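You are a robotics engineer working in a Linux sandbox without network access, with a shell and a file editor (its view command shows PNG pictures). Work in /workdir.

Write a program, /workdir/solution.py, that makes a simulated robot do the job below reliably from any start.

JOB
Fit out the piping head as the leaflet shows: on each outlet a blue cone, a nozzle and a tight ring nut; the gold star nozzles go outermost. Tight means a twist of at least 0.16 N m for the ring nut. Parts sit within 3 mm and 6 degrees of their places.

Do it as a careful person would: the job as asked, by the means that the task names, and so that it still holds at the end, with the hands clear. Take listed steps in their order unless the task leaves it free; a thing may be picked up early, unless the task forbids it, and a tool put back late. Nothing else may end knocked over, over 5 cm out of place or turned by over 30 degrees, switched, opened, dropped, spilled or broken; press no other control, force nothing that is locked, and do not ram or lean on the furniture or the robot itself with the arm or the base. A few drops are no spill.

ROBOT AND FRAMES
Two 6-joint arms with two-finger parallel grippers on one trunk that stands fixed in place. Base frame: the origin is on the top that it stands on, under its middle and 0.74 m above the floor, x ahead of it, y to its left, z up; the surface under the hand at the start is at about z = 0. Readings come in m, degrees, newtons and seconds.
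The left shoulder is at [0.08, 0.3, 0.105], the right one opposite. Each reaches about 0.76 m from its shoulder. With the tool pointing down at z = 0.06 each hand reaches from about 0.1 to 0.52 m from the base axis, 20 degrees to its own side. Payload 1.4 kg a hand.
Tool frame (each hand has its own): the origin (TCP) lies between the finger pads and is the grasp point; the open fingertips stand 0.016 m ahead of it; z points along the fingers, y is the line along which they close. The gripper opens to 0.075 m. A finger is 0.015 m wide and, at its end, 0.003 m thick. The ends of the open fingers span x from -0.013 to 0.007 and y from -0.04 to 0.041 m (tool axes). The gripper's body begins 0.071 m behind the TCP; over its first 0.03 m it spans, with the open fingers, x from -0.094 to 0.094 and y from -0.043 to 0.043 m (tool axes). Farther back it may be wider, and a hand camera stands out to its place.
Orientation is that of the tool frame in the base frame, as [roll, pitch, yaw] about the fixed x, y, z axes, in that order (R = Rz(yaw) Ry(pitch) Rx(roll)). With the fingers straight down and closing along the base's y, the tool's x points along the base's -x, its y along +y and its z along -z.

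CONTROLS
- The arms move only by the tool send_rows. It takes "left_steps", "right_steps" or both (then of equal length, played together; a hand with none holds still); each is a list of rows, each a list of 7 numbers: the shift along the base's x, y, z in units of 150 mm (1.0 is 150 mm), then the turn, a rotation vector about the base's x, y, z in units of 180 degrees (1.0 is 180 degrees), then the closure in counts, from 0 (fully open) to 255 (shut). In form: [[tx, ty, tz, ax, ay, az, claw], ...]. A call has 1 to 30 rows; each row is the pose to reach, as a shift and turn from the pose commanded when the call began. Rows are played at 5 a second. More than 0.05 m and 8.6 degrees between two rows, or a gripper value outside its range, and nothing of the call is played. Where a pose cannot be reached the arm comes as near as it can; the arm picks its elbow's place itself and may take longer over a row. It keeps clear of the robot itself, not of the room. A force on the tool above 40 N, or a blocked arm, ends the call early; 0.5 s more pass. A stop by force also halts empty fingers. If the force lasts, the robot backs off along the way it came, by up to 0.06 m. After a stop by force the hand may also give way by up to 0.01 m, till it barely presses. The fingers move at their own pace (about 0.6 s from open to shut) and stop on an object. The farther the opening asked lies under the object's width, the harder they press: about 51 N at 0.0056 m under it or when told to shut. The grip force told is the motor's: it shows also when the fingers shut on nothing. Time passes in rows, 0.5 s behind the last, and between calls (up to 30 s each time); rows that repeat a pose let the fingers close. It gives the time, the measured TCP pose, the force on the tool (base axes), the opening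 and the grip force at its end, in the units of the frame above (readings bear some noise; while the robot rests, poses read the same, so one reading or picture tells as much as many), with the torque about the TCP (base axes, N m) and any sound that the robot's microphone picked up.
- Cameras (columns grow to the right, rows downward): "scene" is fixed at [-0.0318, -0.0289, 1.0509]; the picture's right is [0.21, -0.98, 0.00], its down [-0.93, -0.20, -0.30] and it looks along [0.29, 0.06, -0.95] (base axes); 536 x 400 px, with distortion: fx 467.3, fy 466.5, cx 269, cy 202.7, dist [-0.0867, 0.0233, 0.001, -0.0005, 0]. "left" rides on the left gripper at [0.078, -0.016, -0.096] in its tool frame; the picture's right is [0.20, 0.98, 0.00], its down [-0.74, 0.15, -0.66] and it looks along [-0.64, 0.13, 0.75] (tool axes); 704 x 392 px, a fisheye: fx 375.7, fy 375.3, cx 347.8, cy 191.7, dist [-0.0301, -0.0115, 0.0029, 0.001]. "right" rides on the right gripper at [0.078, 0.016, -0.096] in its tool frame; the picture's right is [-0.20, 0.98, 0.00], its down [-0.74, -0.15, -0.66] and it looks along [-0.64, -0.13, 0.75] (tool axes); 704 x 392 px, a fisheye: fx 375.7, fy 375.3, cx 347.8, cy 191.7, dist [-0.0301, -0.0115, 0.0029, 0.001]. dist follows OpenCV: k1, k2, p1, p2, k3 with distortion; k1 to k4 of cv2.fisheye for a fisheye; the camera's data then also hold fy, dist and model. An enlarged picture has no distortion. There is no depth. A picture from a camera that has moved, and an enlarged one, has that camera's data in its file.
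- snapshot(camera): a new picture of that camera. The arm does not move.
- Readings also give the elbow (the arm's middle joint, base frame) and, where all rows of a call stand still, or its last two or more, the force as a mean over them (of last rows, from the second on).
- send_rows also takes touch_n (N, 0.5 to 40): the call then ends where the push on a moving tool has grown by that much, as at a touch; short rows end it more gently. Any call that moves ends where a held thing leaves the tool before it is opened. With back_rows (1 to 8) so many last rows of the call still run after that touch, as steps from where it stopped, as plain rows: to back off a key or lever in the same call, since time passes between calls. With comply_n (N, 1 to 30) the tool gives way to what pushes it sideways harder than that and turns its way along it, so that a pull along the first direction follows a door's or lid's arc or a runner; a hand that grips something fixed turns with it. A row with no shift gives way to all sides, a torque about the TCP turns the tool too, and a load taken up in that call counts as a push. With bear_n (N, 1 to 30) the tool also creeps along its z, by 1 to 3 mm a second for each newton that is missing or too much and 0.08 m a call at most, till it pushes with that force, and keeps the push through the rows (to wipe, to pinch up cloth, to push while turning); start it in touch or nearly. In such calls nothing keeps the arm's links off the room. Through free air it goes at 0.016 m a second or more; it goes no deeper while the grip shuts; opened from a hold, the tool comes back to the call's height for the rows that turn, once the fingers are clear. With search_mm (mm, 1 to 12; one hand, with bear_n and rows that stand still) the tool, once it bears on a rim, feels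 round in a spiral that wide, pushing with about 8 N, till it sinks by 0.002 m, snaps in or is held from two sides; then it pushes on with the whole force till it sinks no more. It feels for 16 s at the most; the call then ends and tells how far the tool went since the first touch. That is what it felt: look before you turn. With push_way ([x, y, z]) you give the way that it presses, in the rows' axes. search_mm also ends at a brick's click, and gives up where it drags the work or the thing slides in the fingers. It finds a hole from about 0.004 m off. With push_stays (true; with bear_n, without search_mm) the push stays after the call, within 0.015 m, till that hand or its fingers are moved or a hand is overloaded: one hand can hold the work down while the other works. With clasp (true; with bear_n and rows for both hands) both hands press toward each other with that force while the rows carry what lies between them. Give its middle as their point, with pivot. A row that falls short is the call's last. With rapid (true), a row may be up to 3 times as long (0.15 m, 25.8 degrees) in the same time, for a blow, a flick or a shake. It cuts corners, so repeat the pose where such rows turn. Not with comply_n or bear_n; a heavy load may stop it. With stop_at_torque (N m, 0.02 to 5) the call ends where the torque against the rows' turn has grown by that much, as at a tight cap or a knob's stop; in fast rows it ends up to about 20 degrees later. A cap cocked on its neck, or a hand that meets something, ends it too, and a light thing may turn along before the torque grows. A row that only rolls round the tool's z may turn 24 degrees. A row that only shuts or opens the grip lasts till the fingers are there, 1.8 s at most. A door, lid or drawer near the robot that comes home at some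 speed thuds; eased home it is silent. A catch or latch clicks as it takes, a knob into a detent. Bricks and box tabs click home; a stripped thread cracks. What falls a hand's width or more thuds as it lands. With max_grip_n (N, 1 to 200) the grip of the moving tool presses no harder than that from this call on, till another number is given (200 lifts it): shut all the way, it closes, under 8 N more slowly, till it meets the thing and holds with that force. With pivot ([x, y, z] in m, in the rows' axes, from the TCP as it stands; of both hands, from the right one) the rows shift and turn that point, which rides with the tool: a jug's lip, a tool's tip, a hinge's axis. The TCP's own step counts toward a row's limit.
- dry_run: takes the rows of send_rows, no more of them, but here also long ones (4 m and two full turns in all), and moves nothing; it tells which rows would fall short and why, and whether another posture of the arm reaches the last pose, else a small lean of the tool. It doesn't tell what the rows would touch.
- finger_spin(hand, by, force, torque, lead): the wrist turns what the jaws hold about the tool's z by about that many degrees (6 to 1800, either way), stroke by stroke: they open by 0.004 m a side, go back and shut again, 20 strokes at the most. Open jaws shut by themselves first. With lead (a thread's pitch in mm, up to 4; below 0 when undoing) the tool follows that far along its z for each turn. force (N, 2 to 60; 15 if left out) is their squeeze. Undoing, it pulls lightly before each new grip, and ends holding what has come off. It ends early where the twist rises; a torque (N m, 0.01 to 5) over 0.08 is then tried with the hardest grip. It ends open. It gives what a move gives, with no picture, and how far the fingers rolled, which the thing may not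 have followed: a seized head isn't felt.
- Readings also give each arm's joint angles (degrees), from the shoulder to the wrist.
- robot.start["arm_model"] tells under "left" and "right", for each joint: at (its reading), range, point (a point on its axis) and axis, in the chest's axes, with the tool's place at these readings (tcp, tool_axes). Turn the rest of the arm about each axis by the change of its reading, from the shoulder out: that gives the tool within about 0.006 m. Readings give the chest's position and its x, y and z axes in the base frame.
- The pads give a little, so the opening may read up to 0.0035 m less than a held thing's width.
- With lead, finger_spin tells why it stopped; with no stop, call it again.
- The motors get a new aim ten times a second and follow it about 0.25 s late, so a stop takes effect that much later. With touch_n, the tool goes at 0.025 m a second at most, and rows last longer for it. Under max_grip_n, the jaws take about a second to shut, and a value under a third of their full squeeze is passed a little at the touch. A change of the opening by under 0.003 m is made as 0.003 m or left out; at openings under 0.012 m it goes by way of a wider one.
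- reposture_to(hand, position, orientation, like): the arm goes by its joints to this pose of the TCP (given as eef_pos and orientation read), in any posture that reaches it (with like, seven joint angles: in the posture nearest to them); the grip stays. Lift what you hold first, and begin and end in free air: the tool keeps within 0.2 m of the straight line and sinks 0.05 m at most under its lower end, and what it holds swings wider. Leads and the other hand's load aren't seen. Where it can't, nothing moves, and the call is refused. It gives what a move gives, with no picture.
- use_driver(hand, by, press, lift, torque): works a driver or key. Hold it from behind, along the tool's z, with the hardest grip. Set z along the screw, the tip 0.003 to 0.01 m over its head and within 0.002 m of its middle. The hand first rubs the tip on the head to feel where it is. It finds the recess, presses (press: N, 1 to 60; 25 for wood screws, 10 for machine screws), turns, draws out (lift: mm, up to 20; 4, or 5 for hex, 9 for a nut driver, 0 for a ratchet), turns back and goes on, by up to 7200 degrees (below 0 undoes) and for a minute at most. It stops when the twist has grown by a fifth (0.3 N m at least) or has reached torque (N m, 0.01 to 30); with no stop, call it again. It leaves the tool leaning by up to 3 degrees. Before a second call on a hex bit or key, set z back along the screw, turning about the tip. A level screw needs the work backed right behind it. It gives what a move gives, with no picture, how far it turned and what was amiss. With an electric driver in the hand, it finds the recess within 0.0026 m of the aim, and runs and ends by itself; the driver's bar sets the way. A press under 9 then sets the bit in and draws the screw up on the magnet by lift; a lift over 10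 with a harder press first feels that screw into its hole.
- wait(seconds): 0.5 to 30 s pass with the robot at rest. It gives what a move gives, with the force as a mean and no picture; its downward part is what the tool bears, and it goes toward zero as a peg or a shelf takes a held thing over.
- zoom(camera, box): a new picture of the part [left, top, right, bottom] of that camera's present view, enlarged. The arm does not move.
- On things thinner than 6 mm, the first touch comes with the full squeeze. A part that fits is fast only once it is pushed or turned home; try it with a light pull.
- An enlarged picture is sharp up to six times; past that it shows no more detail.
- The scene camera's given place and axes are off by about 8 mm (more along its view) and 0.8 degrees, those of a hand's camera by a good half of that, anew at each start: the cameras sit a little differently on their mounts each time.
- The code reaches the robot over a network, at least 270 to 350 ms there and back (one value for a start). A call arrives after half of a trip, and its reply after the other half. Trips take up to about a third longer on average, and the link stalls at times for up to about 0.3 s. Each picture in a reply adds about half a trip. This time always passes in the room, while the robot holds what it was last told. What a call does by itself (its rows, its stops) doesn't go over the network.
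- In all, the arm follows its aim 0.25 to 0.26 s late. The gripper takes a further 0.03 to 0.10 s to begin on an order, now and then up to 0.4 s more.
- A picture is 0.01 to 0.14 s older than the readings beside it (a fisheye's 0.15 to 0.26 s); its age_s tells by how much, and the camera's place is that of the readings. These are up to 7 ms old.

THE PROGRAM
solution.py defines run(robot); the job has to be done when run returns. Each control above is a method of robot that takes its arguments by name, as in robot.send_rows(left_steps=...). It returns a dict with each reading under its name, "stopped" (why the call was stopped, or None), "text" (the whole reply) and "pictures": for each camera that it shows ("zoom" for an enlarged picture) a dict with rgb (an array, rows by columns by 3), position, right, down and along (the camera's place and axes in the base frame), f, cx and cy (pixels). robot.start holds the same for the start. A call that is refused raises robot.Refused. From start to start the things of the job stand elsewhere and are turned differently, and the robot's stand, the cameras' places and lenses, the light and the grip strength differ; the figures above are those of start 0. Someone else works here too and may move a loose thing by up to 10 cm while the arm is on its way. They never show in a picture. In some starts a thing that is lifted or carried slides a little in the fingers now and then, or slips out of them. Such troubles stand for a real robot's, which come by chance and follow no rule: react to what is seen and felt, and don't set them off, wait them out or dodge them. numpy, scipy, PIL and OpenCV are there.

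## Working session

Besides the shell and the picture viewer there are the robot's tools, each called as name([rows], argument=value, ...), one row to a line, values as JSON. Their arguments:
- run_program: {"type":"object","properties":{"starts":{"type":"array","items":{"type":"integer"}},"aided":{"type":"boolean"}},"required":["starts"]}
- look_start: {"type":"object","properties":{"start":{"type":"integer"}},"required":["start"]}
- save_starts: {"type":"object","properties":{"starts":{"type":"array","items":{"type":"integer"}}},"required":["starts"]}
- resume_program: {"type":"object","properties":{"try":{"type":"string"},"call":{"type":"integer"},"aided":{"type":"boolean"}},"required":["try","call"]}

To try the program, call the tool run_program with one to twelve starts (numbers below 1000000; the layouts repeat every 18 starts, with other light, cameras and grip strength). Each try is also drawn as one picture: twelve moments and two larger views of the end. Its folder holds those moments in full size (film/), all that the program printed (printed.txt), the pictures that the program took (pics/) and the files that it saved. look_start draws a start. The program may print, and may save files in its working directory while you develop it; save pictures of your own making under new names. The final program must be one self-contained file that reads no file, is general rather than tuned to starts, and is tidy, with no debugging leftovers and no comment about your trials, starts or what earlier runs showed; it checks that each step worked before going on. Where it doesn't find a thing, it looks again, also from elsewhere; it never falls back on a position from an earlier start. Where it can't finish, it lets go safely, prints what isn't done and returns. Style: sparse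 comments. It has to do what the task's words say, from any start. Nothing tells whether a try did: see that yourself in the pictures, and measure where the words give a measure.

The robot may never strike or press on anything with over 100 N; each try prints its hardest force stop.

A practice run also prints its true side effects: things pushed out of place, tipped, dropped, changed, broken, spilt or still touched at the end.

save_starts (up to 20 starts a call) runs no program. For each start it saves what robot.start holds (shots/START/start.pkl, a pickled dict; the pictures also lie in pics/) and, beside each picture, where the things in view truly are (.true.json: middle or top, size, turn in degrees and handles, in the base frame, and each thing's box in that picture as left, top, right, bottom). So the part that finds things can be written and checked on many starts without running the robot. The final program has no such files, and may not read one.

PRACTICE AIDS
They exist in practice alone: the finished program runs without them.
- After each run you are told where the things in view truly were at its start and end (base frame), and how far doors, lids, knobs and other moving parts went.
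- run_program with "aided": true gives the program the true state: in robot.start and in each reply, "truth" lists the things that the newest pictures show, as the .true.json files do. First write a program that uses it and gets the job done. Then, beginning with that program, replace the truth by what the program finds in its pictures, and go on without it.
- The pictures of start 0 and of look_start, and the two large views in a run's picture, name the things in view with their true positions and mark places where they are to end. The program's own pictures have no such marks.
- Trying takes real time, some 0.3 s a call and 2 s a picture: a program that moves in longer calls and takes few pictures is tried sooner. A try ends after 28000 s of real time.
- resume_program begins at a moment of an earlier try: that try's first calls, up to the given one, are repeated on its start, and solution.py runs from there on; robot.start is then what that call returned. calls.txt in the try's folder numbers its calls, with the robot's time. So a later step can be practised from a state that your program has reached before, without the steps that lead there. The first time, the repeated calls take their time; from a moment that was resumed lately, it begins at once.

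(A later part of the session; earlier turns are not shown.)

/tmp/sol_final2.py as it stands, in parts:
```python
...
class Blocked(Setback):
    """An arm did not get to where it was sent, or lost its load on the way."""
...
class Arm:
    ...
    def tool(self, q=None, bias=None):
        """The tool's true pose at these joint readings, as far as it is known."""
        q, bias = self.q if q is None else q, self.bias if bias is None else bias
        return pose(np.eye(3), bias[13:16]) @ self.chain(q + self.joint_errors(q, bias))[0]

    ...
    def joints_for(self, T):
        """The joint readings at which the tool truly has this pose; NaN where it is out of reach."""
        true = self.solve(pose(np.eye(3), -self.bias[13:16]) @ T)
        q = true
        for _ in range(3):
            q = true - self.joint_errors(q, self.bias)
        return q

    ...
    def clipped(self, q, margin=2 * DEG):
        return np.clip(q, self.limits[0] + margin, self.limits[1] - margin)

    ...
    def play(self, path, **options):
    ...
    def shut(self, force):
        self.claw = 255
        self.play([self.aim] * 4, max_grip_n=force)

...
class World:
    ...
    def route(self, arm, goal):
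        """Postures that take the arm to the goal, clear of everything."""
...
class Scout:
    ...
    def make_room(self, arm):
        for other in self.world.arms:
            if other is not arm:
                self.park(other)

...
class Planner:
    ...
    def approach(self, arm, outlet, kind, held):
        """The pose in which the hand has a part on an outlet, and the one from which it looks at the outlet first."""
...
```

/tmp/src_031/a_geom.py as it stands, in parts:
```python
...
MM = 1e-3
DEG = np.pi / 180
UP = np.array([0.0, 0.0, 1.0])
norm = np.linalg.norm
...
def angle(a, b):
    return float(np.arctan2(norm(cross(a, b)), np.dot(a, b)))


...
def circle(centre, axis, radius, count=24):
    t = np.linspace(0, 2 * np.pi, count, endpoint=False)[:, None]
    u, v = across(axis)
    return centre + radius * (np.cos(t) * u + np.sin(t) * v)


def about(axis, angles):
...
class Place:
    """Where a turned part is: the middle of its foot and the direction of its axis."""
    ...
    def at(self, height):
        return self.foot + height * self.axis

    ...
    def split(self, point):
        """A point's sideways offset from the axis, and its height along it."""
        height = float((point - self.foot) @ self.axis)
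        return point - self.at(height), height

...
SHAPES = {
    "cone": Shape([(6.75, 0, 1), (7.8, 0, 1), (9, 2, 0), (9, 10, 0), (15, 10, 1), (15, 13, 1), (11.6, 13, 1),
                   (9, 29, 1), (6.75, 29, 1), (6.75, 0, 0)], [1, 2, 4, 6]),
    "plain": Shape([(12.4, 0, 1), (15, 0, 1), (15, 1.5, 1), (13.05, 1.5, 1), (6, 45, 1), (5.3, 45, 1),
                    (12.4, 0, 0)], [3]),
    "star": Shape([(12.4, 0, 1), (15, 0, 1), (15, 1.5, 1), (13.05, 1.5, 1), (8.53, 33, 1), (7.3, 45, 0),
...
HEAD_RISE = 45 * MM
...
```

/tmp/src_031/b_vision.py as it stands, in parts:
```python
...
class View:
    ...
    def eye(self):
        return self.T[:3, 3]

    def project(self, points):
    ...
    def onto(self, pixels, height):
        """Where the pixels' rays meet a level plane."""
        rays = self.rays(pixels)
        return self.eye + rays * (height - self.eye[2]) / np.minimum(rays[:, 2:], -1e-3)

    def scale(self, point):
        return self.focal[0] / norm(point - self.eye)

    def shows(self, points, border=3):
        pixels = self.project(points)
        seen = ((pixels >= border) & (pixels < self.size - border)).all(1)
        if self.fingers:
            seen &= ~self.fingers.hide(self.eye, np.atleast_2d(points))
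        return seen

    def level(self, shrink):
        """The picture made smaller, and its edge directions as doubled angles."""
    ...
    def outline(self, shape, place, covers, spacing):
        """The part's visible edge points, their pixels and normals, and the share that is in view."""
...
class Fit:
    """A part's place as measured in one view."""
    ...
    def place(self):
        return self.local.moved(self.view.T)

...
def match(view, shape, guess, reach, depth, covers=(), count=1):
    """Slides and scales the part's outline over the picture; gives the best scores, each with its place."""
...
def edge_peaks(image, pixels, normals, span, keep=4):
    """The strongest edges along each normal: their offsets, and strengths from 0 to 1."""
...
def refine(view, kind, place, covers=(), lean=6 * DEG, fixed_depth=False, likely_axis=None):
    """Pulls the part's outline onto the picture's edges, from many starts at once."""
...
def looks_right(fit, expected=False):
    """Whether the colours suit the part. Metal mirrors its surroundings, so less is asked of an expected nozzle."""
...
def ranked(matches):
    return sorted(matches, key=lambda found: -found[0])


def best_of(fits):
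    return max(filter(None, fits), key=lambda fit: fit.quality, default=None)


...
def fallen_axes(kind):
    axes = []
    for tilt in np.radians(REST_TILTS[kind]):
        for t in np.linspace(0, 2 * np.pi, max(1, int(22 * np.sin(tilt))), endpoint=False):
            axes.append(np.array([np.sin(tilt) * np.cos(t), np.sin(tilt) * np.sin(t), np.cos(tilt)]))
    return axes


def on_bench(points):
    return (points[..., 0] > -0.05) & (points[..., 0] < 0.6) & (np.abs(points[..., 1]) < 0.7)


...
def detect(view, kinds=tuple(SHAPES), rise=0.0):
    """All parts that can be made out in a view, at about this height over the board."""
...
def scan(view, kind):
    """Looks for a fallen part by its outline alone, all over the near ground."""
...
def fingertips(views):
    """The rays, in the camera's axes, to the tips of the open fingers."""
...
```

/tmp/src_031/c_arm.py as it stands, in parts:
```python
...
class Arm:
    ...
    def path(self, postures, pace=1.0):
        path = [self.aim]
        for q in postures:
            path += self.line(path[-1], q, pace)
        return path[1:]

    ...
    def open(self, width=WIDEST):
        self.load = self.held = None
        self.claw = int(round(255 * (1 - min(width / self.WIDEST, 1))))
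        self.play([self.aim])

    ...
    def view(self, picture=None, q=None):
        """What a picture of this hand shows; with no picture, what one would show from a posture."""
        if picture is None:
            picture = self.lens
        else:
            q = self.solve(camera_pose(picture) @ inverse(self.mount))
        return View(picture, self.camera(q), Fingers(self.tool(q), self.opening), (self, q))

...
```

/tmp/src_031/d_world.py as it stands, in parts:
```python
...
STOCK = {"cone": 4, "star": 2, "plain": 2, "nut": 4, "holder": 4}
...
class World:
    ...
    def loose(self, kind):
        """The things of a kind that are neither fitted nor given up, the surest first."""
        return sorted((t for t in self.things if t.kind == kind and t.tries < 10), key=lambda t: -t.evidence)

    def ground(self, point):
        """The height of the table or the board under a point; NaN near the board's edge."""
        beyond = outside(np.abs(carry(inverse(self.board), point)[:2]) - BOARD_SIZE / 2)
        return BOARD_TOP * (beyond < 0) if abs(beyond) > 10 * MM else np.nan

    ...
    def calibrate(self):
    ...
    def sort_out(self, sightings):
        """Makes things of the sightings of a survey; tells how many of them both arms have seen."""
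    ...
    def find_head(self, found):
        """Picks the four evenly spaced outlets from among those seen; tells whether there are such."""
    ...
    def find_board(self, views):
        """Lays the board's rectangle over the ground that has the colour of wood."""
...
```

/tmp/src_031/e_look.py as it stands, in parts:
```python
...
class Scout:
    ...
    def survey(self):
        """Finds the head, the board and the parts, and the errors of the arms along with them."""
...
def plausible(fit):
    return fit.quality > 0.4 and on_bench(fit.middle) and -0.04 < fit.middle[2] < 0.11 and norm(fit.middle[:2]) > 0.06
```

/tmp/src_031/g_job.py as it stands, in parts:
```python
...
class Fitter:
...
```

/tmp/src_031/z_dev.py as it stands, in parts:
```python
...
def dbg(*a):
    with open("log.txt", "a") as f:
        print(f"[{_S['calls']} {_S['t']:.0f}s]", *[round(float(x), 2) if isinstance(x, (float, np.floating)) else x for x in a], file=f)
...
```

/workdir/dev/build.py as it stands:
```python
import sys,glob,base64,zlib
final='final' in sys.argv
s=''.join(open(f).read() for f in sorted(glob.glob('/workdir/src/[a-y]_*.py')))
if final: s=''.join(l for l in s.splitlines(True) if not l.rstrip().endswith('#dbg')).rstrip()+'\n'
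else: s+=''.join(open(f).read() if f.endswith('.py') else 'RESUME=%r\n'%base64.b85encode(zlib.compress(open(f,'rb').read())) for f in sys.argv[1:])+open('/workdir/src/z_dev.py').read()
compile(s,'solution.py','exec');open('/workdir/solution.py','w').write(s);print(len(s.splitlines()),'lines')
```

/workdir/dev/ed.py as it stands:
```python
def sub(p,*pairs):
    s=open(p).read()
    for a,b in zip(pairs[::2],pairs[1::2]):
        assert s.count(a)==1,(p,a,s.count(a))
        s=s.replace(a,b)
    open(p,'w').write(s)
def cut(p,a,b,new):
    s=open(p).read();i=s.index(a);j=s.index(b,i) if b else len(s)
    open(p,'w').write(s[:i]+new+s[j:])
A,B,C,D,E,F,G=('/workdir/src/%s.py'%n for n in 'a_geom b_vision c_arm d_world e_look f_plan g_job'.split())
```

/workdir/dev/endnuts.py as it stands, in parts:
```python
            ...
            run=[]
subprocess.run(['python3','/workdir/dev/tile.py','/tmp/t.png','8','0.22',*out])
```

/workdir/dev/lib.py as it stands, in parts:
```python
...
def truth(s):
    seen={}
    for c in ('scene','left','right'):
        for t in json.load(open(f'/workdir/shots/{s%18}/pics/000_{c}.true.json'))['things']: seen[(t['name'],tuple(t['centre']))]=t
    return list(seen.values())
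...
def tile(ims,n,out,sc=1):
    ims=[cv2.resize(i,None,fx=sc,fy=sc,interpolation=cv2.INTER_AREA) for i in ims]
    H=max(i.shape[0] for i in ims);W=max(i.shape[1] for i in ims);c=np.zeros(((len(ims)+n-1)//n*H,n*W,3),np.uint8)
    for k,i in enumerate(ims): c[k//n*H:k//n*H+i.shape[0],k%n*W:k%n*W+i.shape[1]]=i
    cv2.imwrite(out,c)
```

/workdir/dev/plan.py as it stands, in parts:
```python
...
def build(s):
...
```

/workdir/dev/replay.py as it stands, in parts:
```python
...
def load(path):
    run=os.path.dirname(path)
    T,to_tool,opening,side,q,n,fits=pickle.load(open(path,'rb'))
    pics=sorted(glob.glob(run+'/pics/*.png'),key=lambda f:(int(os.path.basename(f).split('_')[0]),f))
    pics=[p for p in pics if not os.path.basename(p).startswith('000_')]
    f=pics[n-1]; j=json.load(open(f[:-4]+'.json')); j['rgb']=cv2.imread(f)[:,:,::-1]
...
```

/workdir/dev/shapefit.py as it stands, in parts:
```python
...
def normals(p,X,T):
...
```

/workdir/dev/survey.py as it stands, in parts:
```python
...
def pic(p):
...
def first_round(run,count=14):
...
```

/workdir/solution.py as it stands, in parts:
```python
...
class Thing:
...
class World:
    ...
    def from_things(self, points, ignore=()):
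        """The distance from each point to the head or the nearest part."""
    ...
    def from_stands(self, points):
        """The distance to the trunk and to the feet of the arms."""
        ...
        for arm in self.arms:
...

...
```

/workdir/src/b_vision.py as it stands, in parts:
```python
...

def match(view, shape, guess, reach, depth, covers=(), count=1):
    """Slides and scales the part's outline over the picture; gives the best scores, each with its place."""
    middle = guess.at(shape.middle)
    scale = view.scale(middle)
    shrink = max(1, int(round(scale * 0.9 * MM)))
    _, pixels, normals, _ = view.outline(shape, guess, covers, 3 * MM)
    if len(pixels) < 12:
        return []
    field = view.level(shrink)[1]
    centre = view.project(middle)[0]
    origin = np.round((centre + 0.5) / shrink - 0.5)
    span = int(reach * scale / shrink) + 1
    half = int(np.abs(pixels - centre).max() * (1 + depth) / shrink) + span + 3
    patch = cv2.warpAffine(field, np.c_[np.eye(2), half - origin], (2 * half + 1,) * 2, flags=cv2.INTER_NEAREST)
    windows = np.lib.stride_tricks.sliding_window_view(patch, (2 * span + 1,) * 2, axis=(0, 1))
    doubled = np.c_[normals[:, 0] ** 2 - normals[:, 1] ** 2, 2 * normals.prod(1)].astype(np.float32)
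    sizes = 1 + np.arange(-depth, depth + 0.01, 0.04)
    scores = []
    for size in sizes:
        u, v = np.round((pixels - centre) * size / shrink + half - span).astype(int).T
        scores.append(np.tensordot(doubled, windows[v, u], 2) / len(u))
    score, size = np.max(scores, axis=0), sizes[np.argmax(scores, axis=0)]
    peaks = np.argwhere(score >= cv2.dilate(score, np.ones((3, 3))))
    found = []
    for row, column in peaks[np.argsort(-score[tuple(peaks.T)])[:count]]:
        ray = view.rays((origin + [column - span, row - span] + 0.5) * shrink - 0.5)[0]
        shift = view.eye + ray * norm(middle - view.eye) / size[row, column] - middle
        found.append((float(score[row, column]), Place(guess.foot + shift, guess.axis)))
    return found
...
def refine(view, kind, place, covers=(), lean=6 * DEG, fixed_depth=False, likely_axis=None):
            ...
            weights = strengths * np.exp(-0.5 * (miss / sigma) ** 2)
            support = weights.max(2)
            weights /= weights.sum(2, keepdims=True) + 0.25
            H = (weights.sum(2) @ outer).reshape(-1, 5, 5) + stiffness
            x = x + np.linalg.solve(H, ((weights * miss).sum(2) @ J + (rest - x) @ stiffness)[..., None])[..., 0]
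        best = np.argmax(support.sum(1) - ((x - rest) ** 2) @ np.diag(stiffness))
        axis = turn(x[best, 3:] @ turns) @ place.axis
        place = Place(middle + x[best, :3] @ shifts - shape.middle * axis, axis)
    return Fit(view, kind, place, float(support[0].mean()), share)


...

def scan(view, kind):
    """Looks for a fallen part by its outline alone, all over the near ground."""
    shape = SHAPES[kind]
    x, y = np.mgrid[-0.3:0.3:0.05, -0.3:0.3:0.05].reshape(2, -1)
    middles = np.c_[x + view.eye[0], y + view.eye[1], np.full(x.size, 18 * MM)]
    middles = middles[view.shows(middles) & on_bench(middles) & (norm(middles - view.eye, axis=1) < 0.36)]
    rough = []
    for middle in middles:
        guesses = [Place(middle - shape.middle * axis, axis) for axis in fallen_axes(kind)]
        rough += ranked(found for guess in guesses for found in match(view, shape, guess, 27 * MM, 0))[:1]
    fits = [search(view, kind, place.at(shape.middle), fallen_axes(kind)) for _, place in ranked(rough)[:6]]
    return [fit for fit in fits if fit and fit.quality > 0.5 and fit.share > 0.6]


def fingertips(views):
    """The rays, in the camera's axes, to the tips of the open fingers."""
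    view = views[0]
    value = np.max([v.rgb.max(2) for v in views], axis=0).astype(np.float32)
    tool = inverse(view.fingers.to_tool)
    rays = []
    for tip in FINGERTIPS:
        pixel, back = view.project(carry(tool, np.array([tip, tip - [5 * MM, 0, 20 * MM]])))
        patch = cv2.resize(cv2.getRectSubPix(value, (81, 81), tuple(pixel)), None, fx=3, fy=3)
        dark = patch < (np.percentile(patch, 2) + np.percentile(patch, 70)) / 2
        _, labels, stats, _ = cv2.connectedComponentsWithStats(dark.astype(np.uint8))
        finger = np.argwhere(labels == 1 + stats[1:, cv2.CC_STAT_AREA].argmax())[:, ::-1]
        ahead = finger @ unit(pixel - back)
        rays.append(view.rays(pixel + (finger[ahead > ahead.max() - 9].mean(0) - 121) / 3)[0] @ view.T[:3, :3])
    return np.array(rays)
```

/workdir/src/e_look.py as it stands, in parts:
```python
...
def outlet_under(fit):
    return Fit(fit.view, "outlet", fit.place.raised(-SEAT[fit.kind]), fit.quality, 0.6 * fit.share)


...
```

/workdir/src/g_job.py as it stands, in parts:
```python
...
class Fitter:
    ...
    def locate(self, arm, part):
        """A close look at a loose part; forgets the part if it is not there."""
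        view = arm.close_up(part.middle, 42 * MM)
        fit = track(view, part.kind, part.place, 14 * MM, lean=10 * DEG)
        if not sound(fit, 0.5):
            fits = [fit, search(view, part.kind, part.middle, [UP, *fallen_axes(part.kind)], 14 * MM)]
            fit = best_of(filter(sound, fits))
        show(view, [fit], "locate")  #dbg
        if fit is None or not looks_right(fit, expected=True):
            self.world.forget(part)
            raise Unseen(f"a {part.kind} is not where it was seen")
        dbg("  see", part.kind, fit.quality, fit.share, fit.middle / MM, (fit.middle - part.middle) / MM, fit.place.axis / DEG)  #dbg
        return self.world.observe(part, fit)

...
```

```bash
cd /workdir && cat > /tmp/p1.py <<'E'
exec(open('/workdir/dev/survey.py').read())
run='031_start1028'
F,S,V=first_round(run);W=F.world;W.sort_out(S);W.find_head(W.loose('outlet'));W.things=[t for k,c in STOCK.items() for t in W.loose(k)[:c]];W.calibrate();W.find_board(V);W.calibrate()
arms={a.side:a for a in F.arms}
num=lambda p:int(os.path.basename(p).split('_')[0])
files=[p for p in sorted(glob.glob(f'/workdir/runs/{run}/pics/*.png'),key=num) if 'zoom' not in p and 399<num(p)<1290]
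def getview(p): return arms[p[:-4].split('_')[-1]].view(pic(p))
E
cat > /tmp/p2.py <<'E'
exec(open('/tmp/p1.py').read())
k=int(sys.argv[1]);out=[]
for p in files[k::2]:
    v=getview(p);t=time.time()
    fs=[(m,f) for m,l in (('scan',scan(v,'plain')),('det',detect(v,['plain'])),('head',detect(v,['plain'],HEAD_RISE))) for f in l]
    out.append((p,time.time()-t,[(m,f.place.foot,f.place.axis,f.quality,f.share) for m,f in fs]))
pickle.dump(out,open(f'/tmp/p2_{k}.pkl','wb'))
E
export OMP_NUM_THREADS=1 OPENBLAS_NUM_THREADS=1; time (python3 /tmp/p2.py 0 & python3 /tmp/p2.py 1; wait)
```

```text
real	4m34.945s
user	8m2.165s
sys	0m1.276s
```

```bash
cd /workdir; cat > /tmp/p3.py <<'E'
exec(open('/tmp/p1.py').read())
R=sorted(pickle.load(open('/tmp/p2_0.pkl','rb'))+pickle.load(open('/tmp/p2_1.pkl','rb')),key=lambda r:num(r[0]))
def feats(fit):
    view,shape=fit.view,SHAPES[fit.kind];middle=fit.middle
    shrink=max(1,int(view.scale(middle)*.05*MM));per_mm=view.scale(middle)*MM/shrink
    pts,pix,N,share=view.outline(shape,fit.place,(),max(.7,1.5/per_mm)*MM)
    o,s=edge_peaks(view.level(shrink)[0],(pix+.5)/shrink-.5,N,max(2,int(.4*per_mm)))
    sup=(s*np.exp(-.5*(o/.6)**2)).max(1)
    t=np.arange(0,np.pi,np.pi/12);w=(N@np.array([np.cos(t),np.sin(t)]))**8
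    return ((sup@w)/w.sum(0)).min()
true=np.array([.295,-.038,.023]);ims=[];T=[];Ph=[];vis=0
for p,dt,fs in R:
    v=getview(p);vis+=bool(v.shows(true[None],20)[0])
    for m,foot,ax,q,sh in fs:
        f=Fit(v,'plain',Place(foot,ax),q,sh)
        if not plausible(f) or ax[2]>.9: continue
        real=norm(v.project(f.middle)-v.project(true))<30*MM*v.scale(true)
        (T if real else Ph).append((num(p),m,round(q,2),round(float(feats(f)),2),np.round(f.middle/MM).astype(int),round(angle(ax,UP)/DEG)))
print('visible in',vis,'of',len(R),'time',np.mean([r[1] for r in R]))
for t in T: print(*t)
print('phantoms',len(Ph))
for t in sorted(Ph,key=lambda t:-t[3])[:14]+sorted(Ph,key=lambda t:-t[2])[:8]: print(*t)
E
python3 /tmp/p3.py
```

```text
visible in 65 of 201 time 2.56775616294709
434 scan 0.72 0.62 [297 -38  28] 102
755 scan 0.52 0.14 [289 -44 -21] 97
819 scan 0.58 0.54 [294 -33  23] 101
819 scan 0.59 0.25 [304 -11 -32] 101
819 scan 0.58 0.08 [275 -43  -5] 108
824 scan 0.58 0.41 [292 -34  27] 102
841 scan 0.5 0.12 [303 -55 -38] 100
856 scan 0.58 0.05 [296 -21 -10] 97
866 scan 0.57 0.04 [309 -33 -17] 95
866 scan 0.58 0.04 [310 -34 -20] 95
883 scan 0.51 0.39 [297 -35  22] 100
1014 scan 0.51 0.44 [290 -32  21] 101
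1014 scan 0.51 0.43 [290 -32  21] 101
1229 scan 0.55 0.38 [287 -33   0] 102
1229 scan 0.58 0.07 [303 -22  29] 99
1229 scan 0.55 0.37 [287 -33   0] 102
phantoms 119
824 scan 0.6 0.35 [  3 206  18] 110
934 scan 0.55 0.33 [147 -68  40] 107
856 scan 0.68 0.3 [174 -67  56] 108
1251 scan 0.64 0.29 [135 207 -13] 102
426 scan 0.64 0.28 [163 -80  25] 107
506 scan 0.6 0.27 [57 29 33] 90
804 scan 0.81 0.25 [ 73 -89  12] 106
476 scan 0.77 0.22 [69 11 33] 100
448 scan 0.61 0.21 [ 108 -187  -19] 99
476 scan 0.61 0.21 [ 84 -58   5] 103
671 scan 0.53 0.21 [152  44  15] 102
880 scan 0.52 0.21 [153 178  11] 105
1008 scan 0.52 0.21 [ 241 -383   55] 102
603 scan 0.56 0.2 [197  48  33] 99
804 scan 0.81 0.25 [ 73 -89  12] 106
476 scan 0.77 0.22 [69 11 33] 100
765 scan 0.73 0.06 [123 164  55] 103
671 scan 0.72 0.13 [ 116 -126   14] 99
856 scan 0.68 0.3 [174 -67  56] 108
630 scan 0.66 0.16 [190 201  -5] 101
564 scan 0.65 0.08 [192 -87  10] 100
577 scan 0.65 0.15 [194  83  22] 94
```

```bash
cd /workdir; cat > /tmp/p4.py <<'E'
exec(open('/tmp/p1.py').read())
true=np.array([.294,-.035,.023]);ims=[]
for p in files:
    v=getview(p)
    if v.shows(true[None],20)[0]:
        c=v.project(true)[0];im=cv2.resize(cv2.getRectSubPix(v.rgb[:,:,::-1].copy(),(110,110),tuple(c)),(120,120))
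        cv2.putText(im,f'{num(p)} {norm(true-v.eye)*100:.0f}',(2,12),0,.4,(0,0,255),1);ims.append(im)
tile(ims,11,'/tmp/t.png')
E
python3 /tmp/p4.py; sed -n 28,118p src/b_vision.py
```

```text
        self.rgb = np.asarray(picture["rgb"])
        self.focal = np.array([picture["f"], picture.get("fy", picture["f"])], float)
        self.centre = np.array([picture["cx"], picture["cy"]], float)
        self.model, self.dist = picture.get("model"), np.array(picture.get("dist", ()), float)
        self.size = np.array(self.rgb.shape[1::-1])
        self.T, self.fingers, self.source = T, fingers, source
        self.levels = {}

    @property
    def eye(self):
        return self.T[:3, 3]

    def project(self, points):
        X = (np.atleast_2d(points) - self.eye) @ self.T[:3, :3]
        k = self.dist
        if self.model == "fisheye":
            r = np.hypot(X[:, 0], X[:, 1]) + 1e-12
            t = np.arctan2(r, X[:, 2])
            flat = X[:, :2] * (t * np.polyval([*k[::-1], 1], t * t) / r)[:, None]
        else:
            flat = X[:, :2] / np.maximum(X[:, 2:], 1e-3)
        return flat * self.focal + self.centre

    def rays(self, pixels):
        flat = (np.atleast_2d(pixels) - self.centre) / self.focal
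        if self.model == "fisheye":
            flat = cv2.fisheye.undistortPoints(flat[None], np.eye(3), self.dist)[0]
        return unit(np.c_[flat, np.ones(len(flat))]) @ self.T[:3, :3].T

    def onto(self, pixels, height):
        """Where the pixels' rays meet a level plane."""
        rays = self.rays(pixels)
        return self.eye + rays * (height - self.eye[2]) / np.minimum(rays[:, 2:], -1e-3)

    def scale(self, point):
        return self.focal[0] / norm(point - self.eye)

    def shows(self, points, border=3):
        pixels = self.project(points)
        seen = ((pixels >= border) & (pixels < self.size - border)).all(1)
        if self.fingers:
            seen &= ~self.fingers.hide(self.eye, np.atleast_2d(points))
        return seen

    def level(self, shrink):
        """The picture made smaller, and its edge directions as doubled angles."""
        if shrink not in self.levels:
            image = self.rgb.astype(np.float32)
            if shrink > 1:
                image = cv2.resize(image, None, fx=1 / shrink, fy=1 / shrink, interpolation=cv2.INTER_AREA)
            soft = cv2.GaussianBlur(np.log(image + 25), (0, 0), 0.9)
            gx, gy = cv2.Sobel(soft, -1, 1, 0) / 8, cv2.Sobel(soft, -1, 0, 1) / 8
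            xx, yy, xy = (np.einsum("ijk,ijk->ij", a, b) for a, b in ((gx, gx), (gy, gy), (gx, gy)))
            field = np.dstack([xx - yy, 2 * xy]) / (xx + yy + 0.035 ** 2)[..., None]
            self.levels[shrink] = cv2.GaussianBlur(image, (0, 0), 0.6), field
        return self.levels[shrink]

    def outline(self, shape, place, covers, spacing):
        """The part's visible edge points, their pixels and normals, and the share that is in view."""
        points, tangents = shape.edges(place, self.eye, spacing)
        seen = self.shows(points)
        for other, where in covers:
            seen &= ~other.hides(where, self.eye, points)
        points, tangents = points[seen], tangents[seen]
        pixels = self.project(points)
        along = unit(self.project(points + 1e-4 * tangents) - pixels)
        return points, pixels, along[:, ::-1] * [-1, 1], seen.mean()

    def colour(self, points):
        points = points[self.shows(points)]
        if not len(points):
            return np.full(3, np.nan)
        u, v = np.round(self.project(points)).astype(int).T
        return np.median(self.rgb[v, u], axis=0) + 1.0


class Fit:
    """A part's place as measured in one view."""

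    def __init__(self, view, kind, place, quality, share):
        self.view, self.kind, self.quality, self.share = view, kind, quality, share
        self.local = place.moved(inverse(view.T))

    @property
    def place(self):
        return self.local.moved(self.view.T)

    @property
    def middle(self):
        return self.place.at(SHAPES[self.kind].middle)
```

View /tmp/t.png

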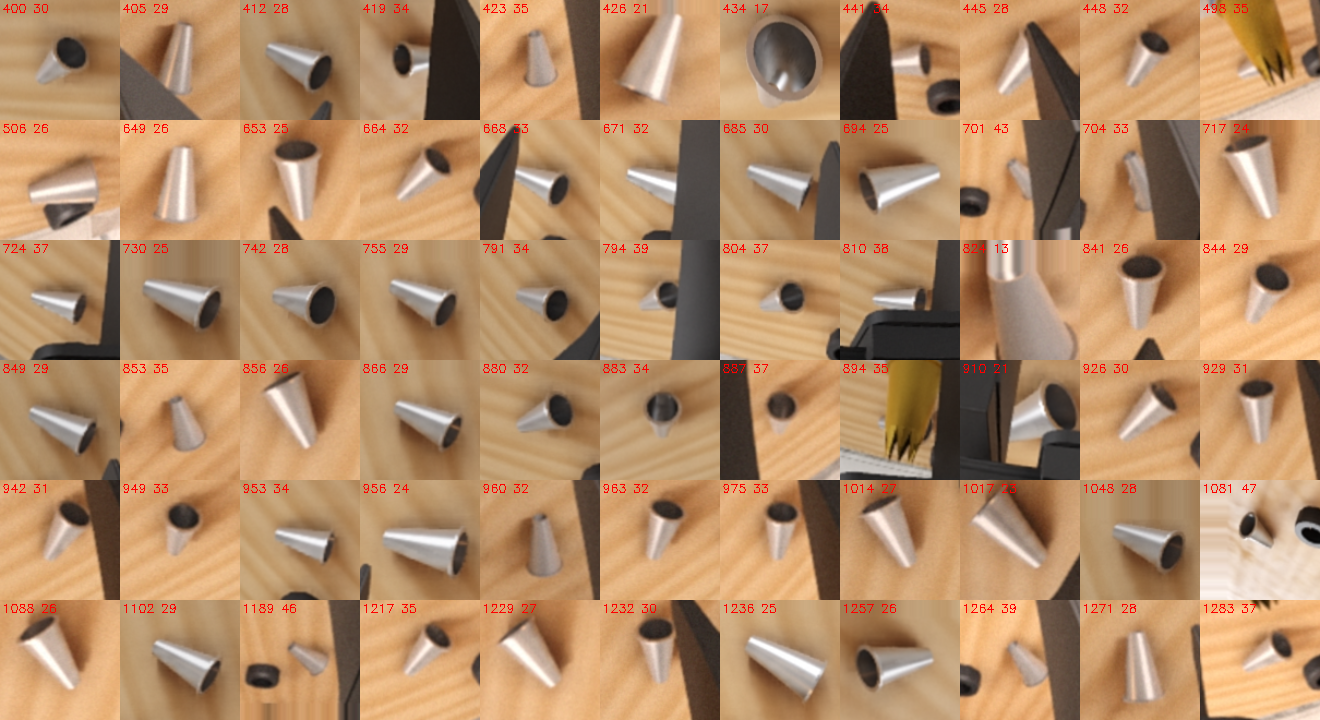

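```bash
cd /workdir && python3 - <<'E'
exec(open('dev/ed.py').read())
sub(B,'''    """A part's place as measured in one view."""

    def __init__(self, view, kind, place, quality, share):
        self.view, self.kind, self.quality, self.share = view, kind, quality, share
''','''    """A part's place in one view, and how well edges bear it out: on the whole and in the weakest direction."""

    def __init__(self, view, kind, place, quality, share, weakest):
        self.view, self.kind, self.quality, self.share, self.weakest = view, kind, quality, share, weakest
''','''    return Fit(view, kind, place, float(support[0].mean()), share)
''','''    facing = (normals @ circle(0, UP, 1)[:, :2].T) ** 8
    return Fit(view, kind, place, float(support[0].mean()), share, (support[0] @ facing / (facing.sum(0) + 1e-6)).min())
''')
sub(E,"fit.quality, 0.6 * fit.share)","fit.quality, 0.6 * fit.share, fit.weakest)")
E
cat > /tmp/p5.py <<'E'
exec(open('/tmp/p1.py').read())
true=np.array([.294,-.035,.023]);sh=SHAPES['plain'];ims=[];out=[]
for p in files:
    v=getview(p)
    if v.shows(true[None],20)[0] and norm(true-v.eye)<.36:
        rough=ranked(f for a in fallen_axes('plain') for f in match(v,sh,Place(true-sh.middle*a,a),12*MM,0))
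        f=best_of(refine(v,'plain',pl,lean=10*DEG,fixed_depth=True) for _,pl in rough[:3])
        if f is None: continue
        out.append(f"{num(p)}: r{rough[0][0]:.2f} q{f.quality:.2f} w{f.weakest:.2f} {'ok' if looks_right(f) else 'COL'} {np.arctan2(*f.place.axis[1::-1])/DEG:.0f}")
for i in range(0,len(out),4): print(' | '.join(out[i:i+4]))
E
python3 /tmp/p5.py
```

```text
400: r0.74 q0.42 w0.31 ok -50 | 405: r0.56 q0.52 w0.29 ok -50 | 412: r0.74 q0.44 w0.35 ok -51 | 419: r0.83 q0.54 w0.11 ok 148
423: r0.63 q0.57 w0.12 ok -148 | 426: r0.56 q0.55 w0.49 ok -49 | 434: r0.68 q0.71 w0.58 ok -51 | 441: r0.72 q0.50 w0.28 ok 72
445: r0.62 q0.51 w0.05 ok -62 | 448: r0.77 q0.34 w0.31 ok -50 | 498: r0.45 q0.39 w0.12 COL 98 | 506: r0.41 q0.30 w0.18 ok -36
649: r0.56 q0.43 w0.31 ok -49 | 653: r0.75 q0.39 w0.28 ok -52 | 664: r0.76 q0.37 w0.31 ok -52 | 668: r0.83 q0.56 w0.26 ok 102
671: r0.66 q0.55 w0.17 ok -38 | 685: r0.54 q0.47 w0.35 ok -50 | 694: r0.68 q0.52 w0.02 ok 50 | 704: r0.51 q0.45 w0.11 COL -150
717: r0.67 q0.49 w0.39 ok -51 | 730: r0.70 q0.49 w0.39 ok -50 | 742: r0.71 q0.48 w0.37 ok -50 | 755: r0.73 q0.55 w0.12 ok -152
791: r0.76 q0.39 w0.29 ok -50 | 824: r0.73 q0.58 w0.40 ok -50 | 841: r0.74 q0.49 w0.17 ok 56 | 844: r0.70 q0.39 w0.30 ok -45
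849: r0.58 q0.49 w0.42 ok -47 | 853: r0.56 q0.49 w0.42 ok -45 | 856: r0.61 q0.57 w0.07 ok 52 | 866: r0.62 q0.44 w0.32 ok -46
880: r0.71 q0.45 w0.33 ok -45 | 883: r0.68 q0.53 w0.37 ok -46 | 894: r0.55 q0.47 w0.06 COL -87 | 910: r0.84 q0.57 w0.18 ok 90
926: r0.69 q0.39 w0.31 ok -47 | 929: r0.74 q0.42 w0.32 ok -47 | 942: r0.74 q0.30 w0.20 ok -51 | 949: r0.73 q0.41 w0.33 ok -46
953: r0.48 q0.50 w0.43 ok -47 | 956: r0.52 q0.48 w0.39 ok -46 | 960: r0.51 q0.45 w0.39 ok -45 | 963: r0.74 q0.39 w0.31 ok -46
975: r0.76 q0.31 w0.22 ok -50 | 1014: r0.53 q0.51 w0.44 ok -47 | 1017: r0.52 q0.39 w0.13 ok -45 | 1048: r0.64 q0.59 w0.13 ok -147
1088: r0.58 q0.55 w0.08 ok 52 | 1102: r0.57 q0.48 w0.38 ok -46 | 1217: r0.70 q0.33 w0.25 ok -48 | 1229: r0.55 q0.58 w0.05 ok 53
1232: r0.77 q0.66 w0.18 ok -130 | 1236: r0.50 q0.57 w0.05 ok -145 | 1257: r0.65 q0.46 w0.35 ok -45 | 1271: r0.43 q0.42 w0.07 ok -148
```

```bash
cd /workdir && python3 - <<'E'
exec(open('dev/ed.py').read())
sub(B,'''def match(view, shape, guess, reach, depth, covers=(), count=1):
    """Slides and scales the part's outline over the picture; gives the best scores, each with its place."""
''','''def facing(normals):
    """Weights that average over the stretches of an outline that face each of six ways."""
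    weights = (circle(0, UP, 1, 12)[:6, :2] @ normals.T) ** 8
    return weights / (weights.sum(1, keepdims=True) + 1e-6)


def match(view, shape, guess, reach, depth, covers=(), count=1, strict=False):
    """Slides and scales the part's outline over the picture; gives the best scores, each with its place.

    A strict score is that of the weakest direction, so that the straight edges of other things do not pass.
    """
''','''2 * normals.prod(1)].astype(np.float32)
''','''2 * normals.prod(1)]
    weights = facing(normals) if strict else np.full((1, len(normals)), 1 / len(normals))
    templates = (weights[..., None] * doubled).astype(np.float32)
''',"np.tensordot(doubled, windows[v, u], 2) / len(u))","np.tensordot(templates, windows[v, u], 2).min(0))",
'''    facing = (normals @ circle(0, UP, 1)[:, :2].T) ** 8
    return Fit(view, kind, place, float(support[0].mean()), share, (support[0] @ facing / (facing.sum(0) + 1e-6)).min())
''','''    return Fit(view, kind, place, float(support[0].mean()), share, (facing(normals) @ support[0]).min())
''')
E
cat > /tmp/p6.py <<'E'
exec(open('/tmp/p1.py').read())
k=int(sys.argv[1]);out=[];kind='plain';shape=SHAPES[kind]
for p in files[k::2]:
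    view=getview(p);t=time.time()
    x, y = np.mgrid[-0.3:0.3:0.05, -0.3:0.3:0.05].reshape(2, -1)
    middles = np.c_[x + view.eye[0], y + view.eye[1], np.full(x.size, 18 * MM)]
    middles = middles[view.shows(middles) & on_bench(middles) & (norm(middles - view.eye, axis=1) < 0.36)]
    rough = []
    for middle in middles:
        guesses = [Place(middle - shape.middle * axis, axis) for axis in fallen_axes(kind)]
        rough += ranked(found for guess in guesses for found in match(view, shape, guess, 27 * MM, 0,strict=True))[:1]
    fs=[]
    for r0,pl in ranked(rough)[:6]:
        m=pl.at(shape.middle)
        axes=about(2,np.arange(-15,16,5)*DEG)@pl.axis
        fine=ranked(f for a in axes for f in match(view,shape,Place(m-shape.middle*a,a),5*MM,.04,strict=True))
        if not fine: continue
        f=refine(view,kind,fine[0][1],fixed_depth=True)
        if f and looks_right(f): fs.append((r0,fine[0][0],f.place.foot,f.place.axis,f.quality,f.share,f.weakest))
    out.append((p,time.time()-t,fs))
pickle.dump(out,open(f'/tmp/p6_{k}.pkl','wb'))
E
cat > /tmp/p7.py <<'E'
exec(open('/workdir/dev/lib.py').read())
R=pickle.load(open('/tmp/p6_0.pkl','rb'))+pickle.load(open('/tmp/p6_1.pkl','rb'))
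true=np.array([.294,-.035,.023]);T={};P=[]
for p,dt,fs in R:
    n=int(os.path.basename(p).split('_')[0])
    for r0,r1,foot,ax,q,sh,w in fs:
        m=foot+ax*SHAPES['plain'].middle
        if sh<.75: continue
        row=(n,*np.round([r0,r1,q,w,sh],2).tolist(),np.round(m/MM).astype(int).tolist())
        if norm((m-true)[:2])<15*MM and abs(np.arctan2(ax[1],ax[0])/DEG+48)<15: T.setdefault(n,row)
        else: P.append(row)
print('time',np.mean([r[1] for r in R]),'hits',len(T),np.percentile([t[1:5] for t in T.values()],[0,10,25,50,75],axis=0))
print('phantoms',len(P),np.percentile([t[1:5] for t in P],[50,90,99,100],axis=0))
for t in sorted(P,key=lambda t:-t[2])[:14]: print(t)
E
export OMP_NUM_THREADS=1 OPENBLAS_NUM_THREADS=1; (python3 /tmp/p6.py 0 & python3 /tmp/p6.py 1; wait); python3 /tmp/p7.py
```

```text
time 2.458689566275374 hits 53 [[0.29 0.3  0.25 0.17]
 [0.36 0.5  0.32 0.23]
 [0.45 0.56 0.37 0.29]
 [0.54 0.68 0.4  0.32]
 [0.64 0.73 0.46 0.37]]
phantoms 727 [[0.36 0.37 0.25 0.18]
 [0.47 0.5  0.34 0.25]
 [0.59 0.65 0.47 0.31]
 [0.8  0.81 0.55 0.38]]
(668, 0.8, 0.81, 0.41, 0.35, 0.95, [311, -34, 7])
(400, 0.66, 0.76, 0.41, 0.37, 1.0, [311, -51, 3])
(844, 0.6, 0.76, 0.37, 0.32, 1.0, [309, -38, 4])
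(664, 0.73, 0.75, 0.32, 0.26, 1.0, [313, -30, 1])
(448, 0.73, 0.75, 0.34, 0.3, 1.0, [316, -34, 1])
(926, 0.49, 0.7, 0.34, 0.26, 1.0, [307, -25, 0])
(783, 0.58, 0.67, 0.25, 0.18, 1.0, [61, 128, 30])
(926, 0.36, 0.66, 0.38, 0.28, 1.0, [313, -21, -10])
(849, 0.43, 0.62, 0.4, 0.21, 1.0, [306, -25, 2])
(978, 0.52, 0.62, 0.29, 0.23, 0.97, [398, -365, 22])
(649, 0.52, 0.61, 0.34, 0.22, 1.0, [361, 66, 11])
(1048, 0.53, 0.61, 0.29, 0.25, 0.85, [372, 26, 18])
(783, 0.59, 0.6, 0.27, 0.18, 1.0, [46, 139, 19])
(467, 0.5, 0.59, 0.33, 0.26, 1.0, [406, -362, 20])
```

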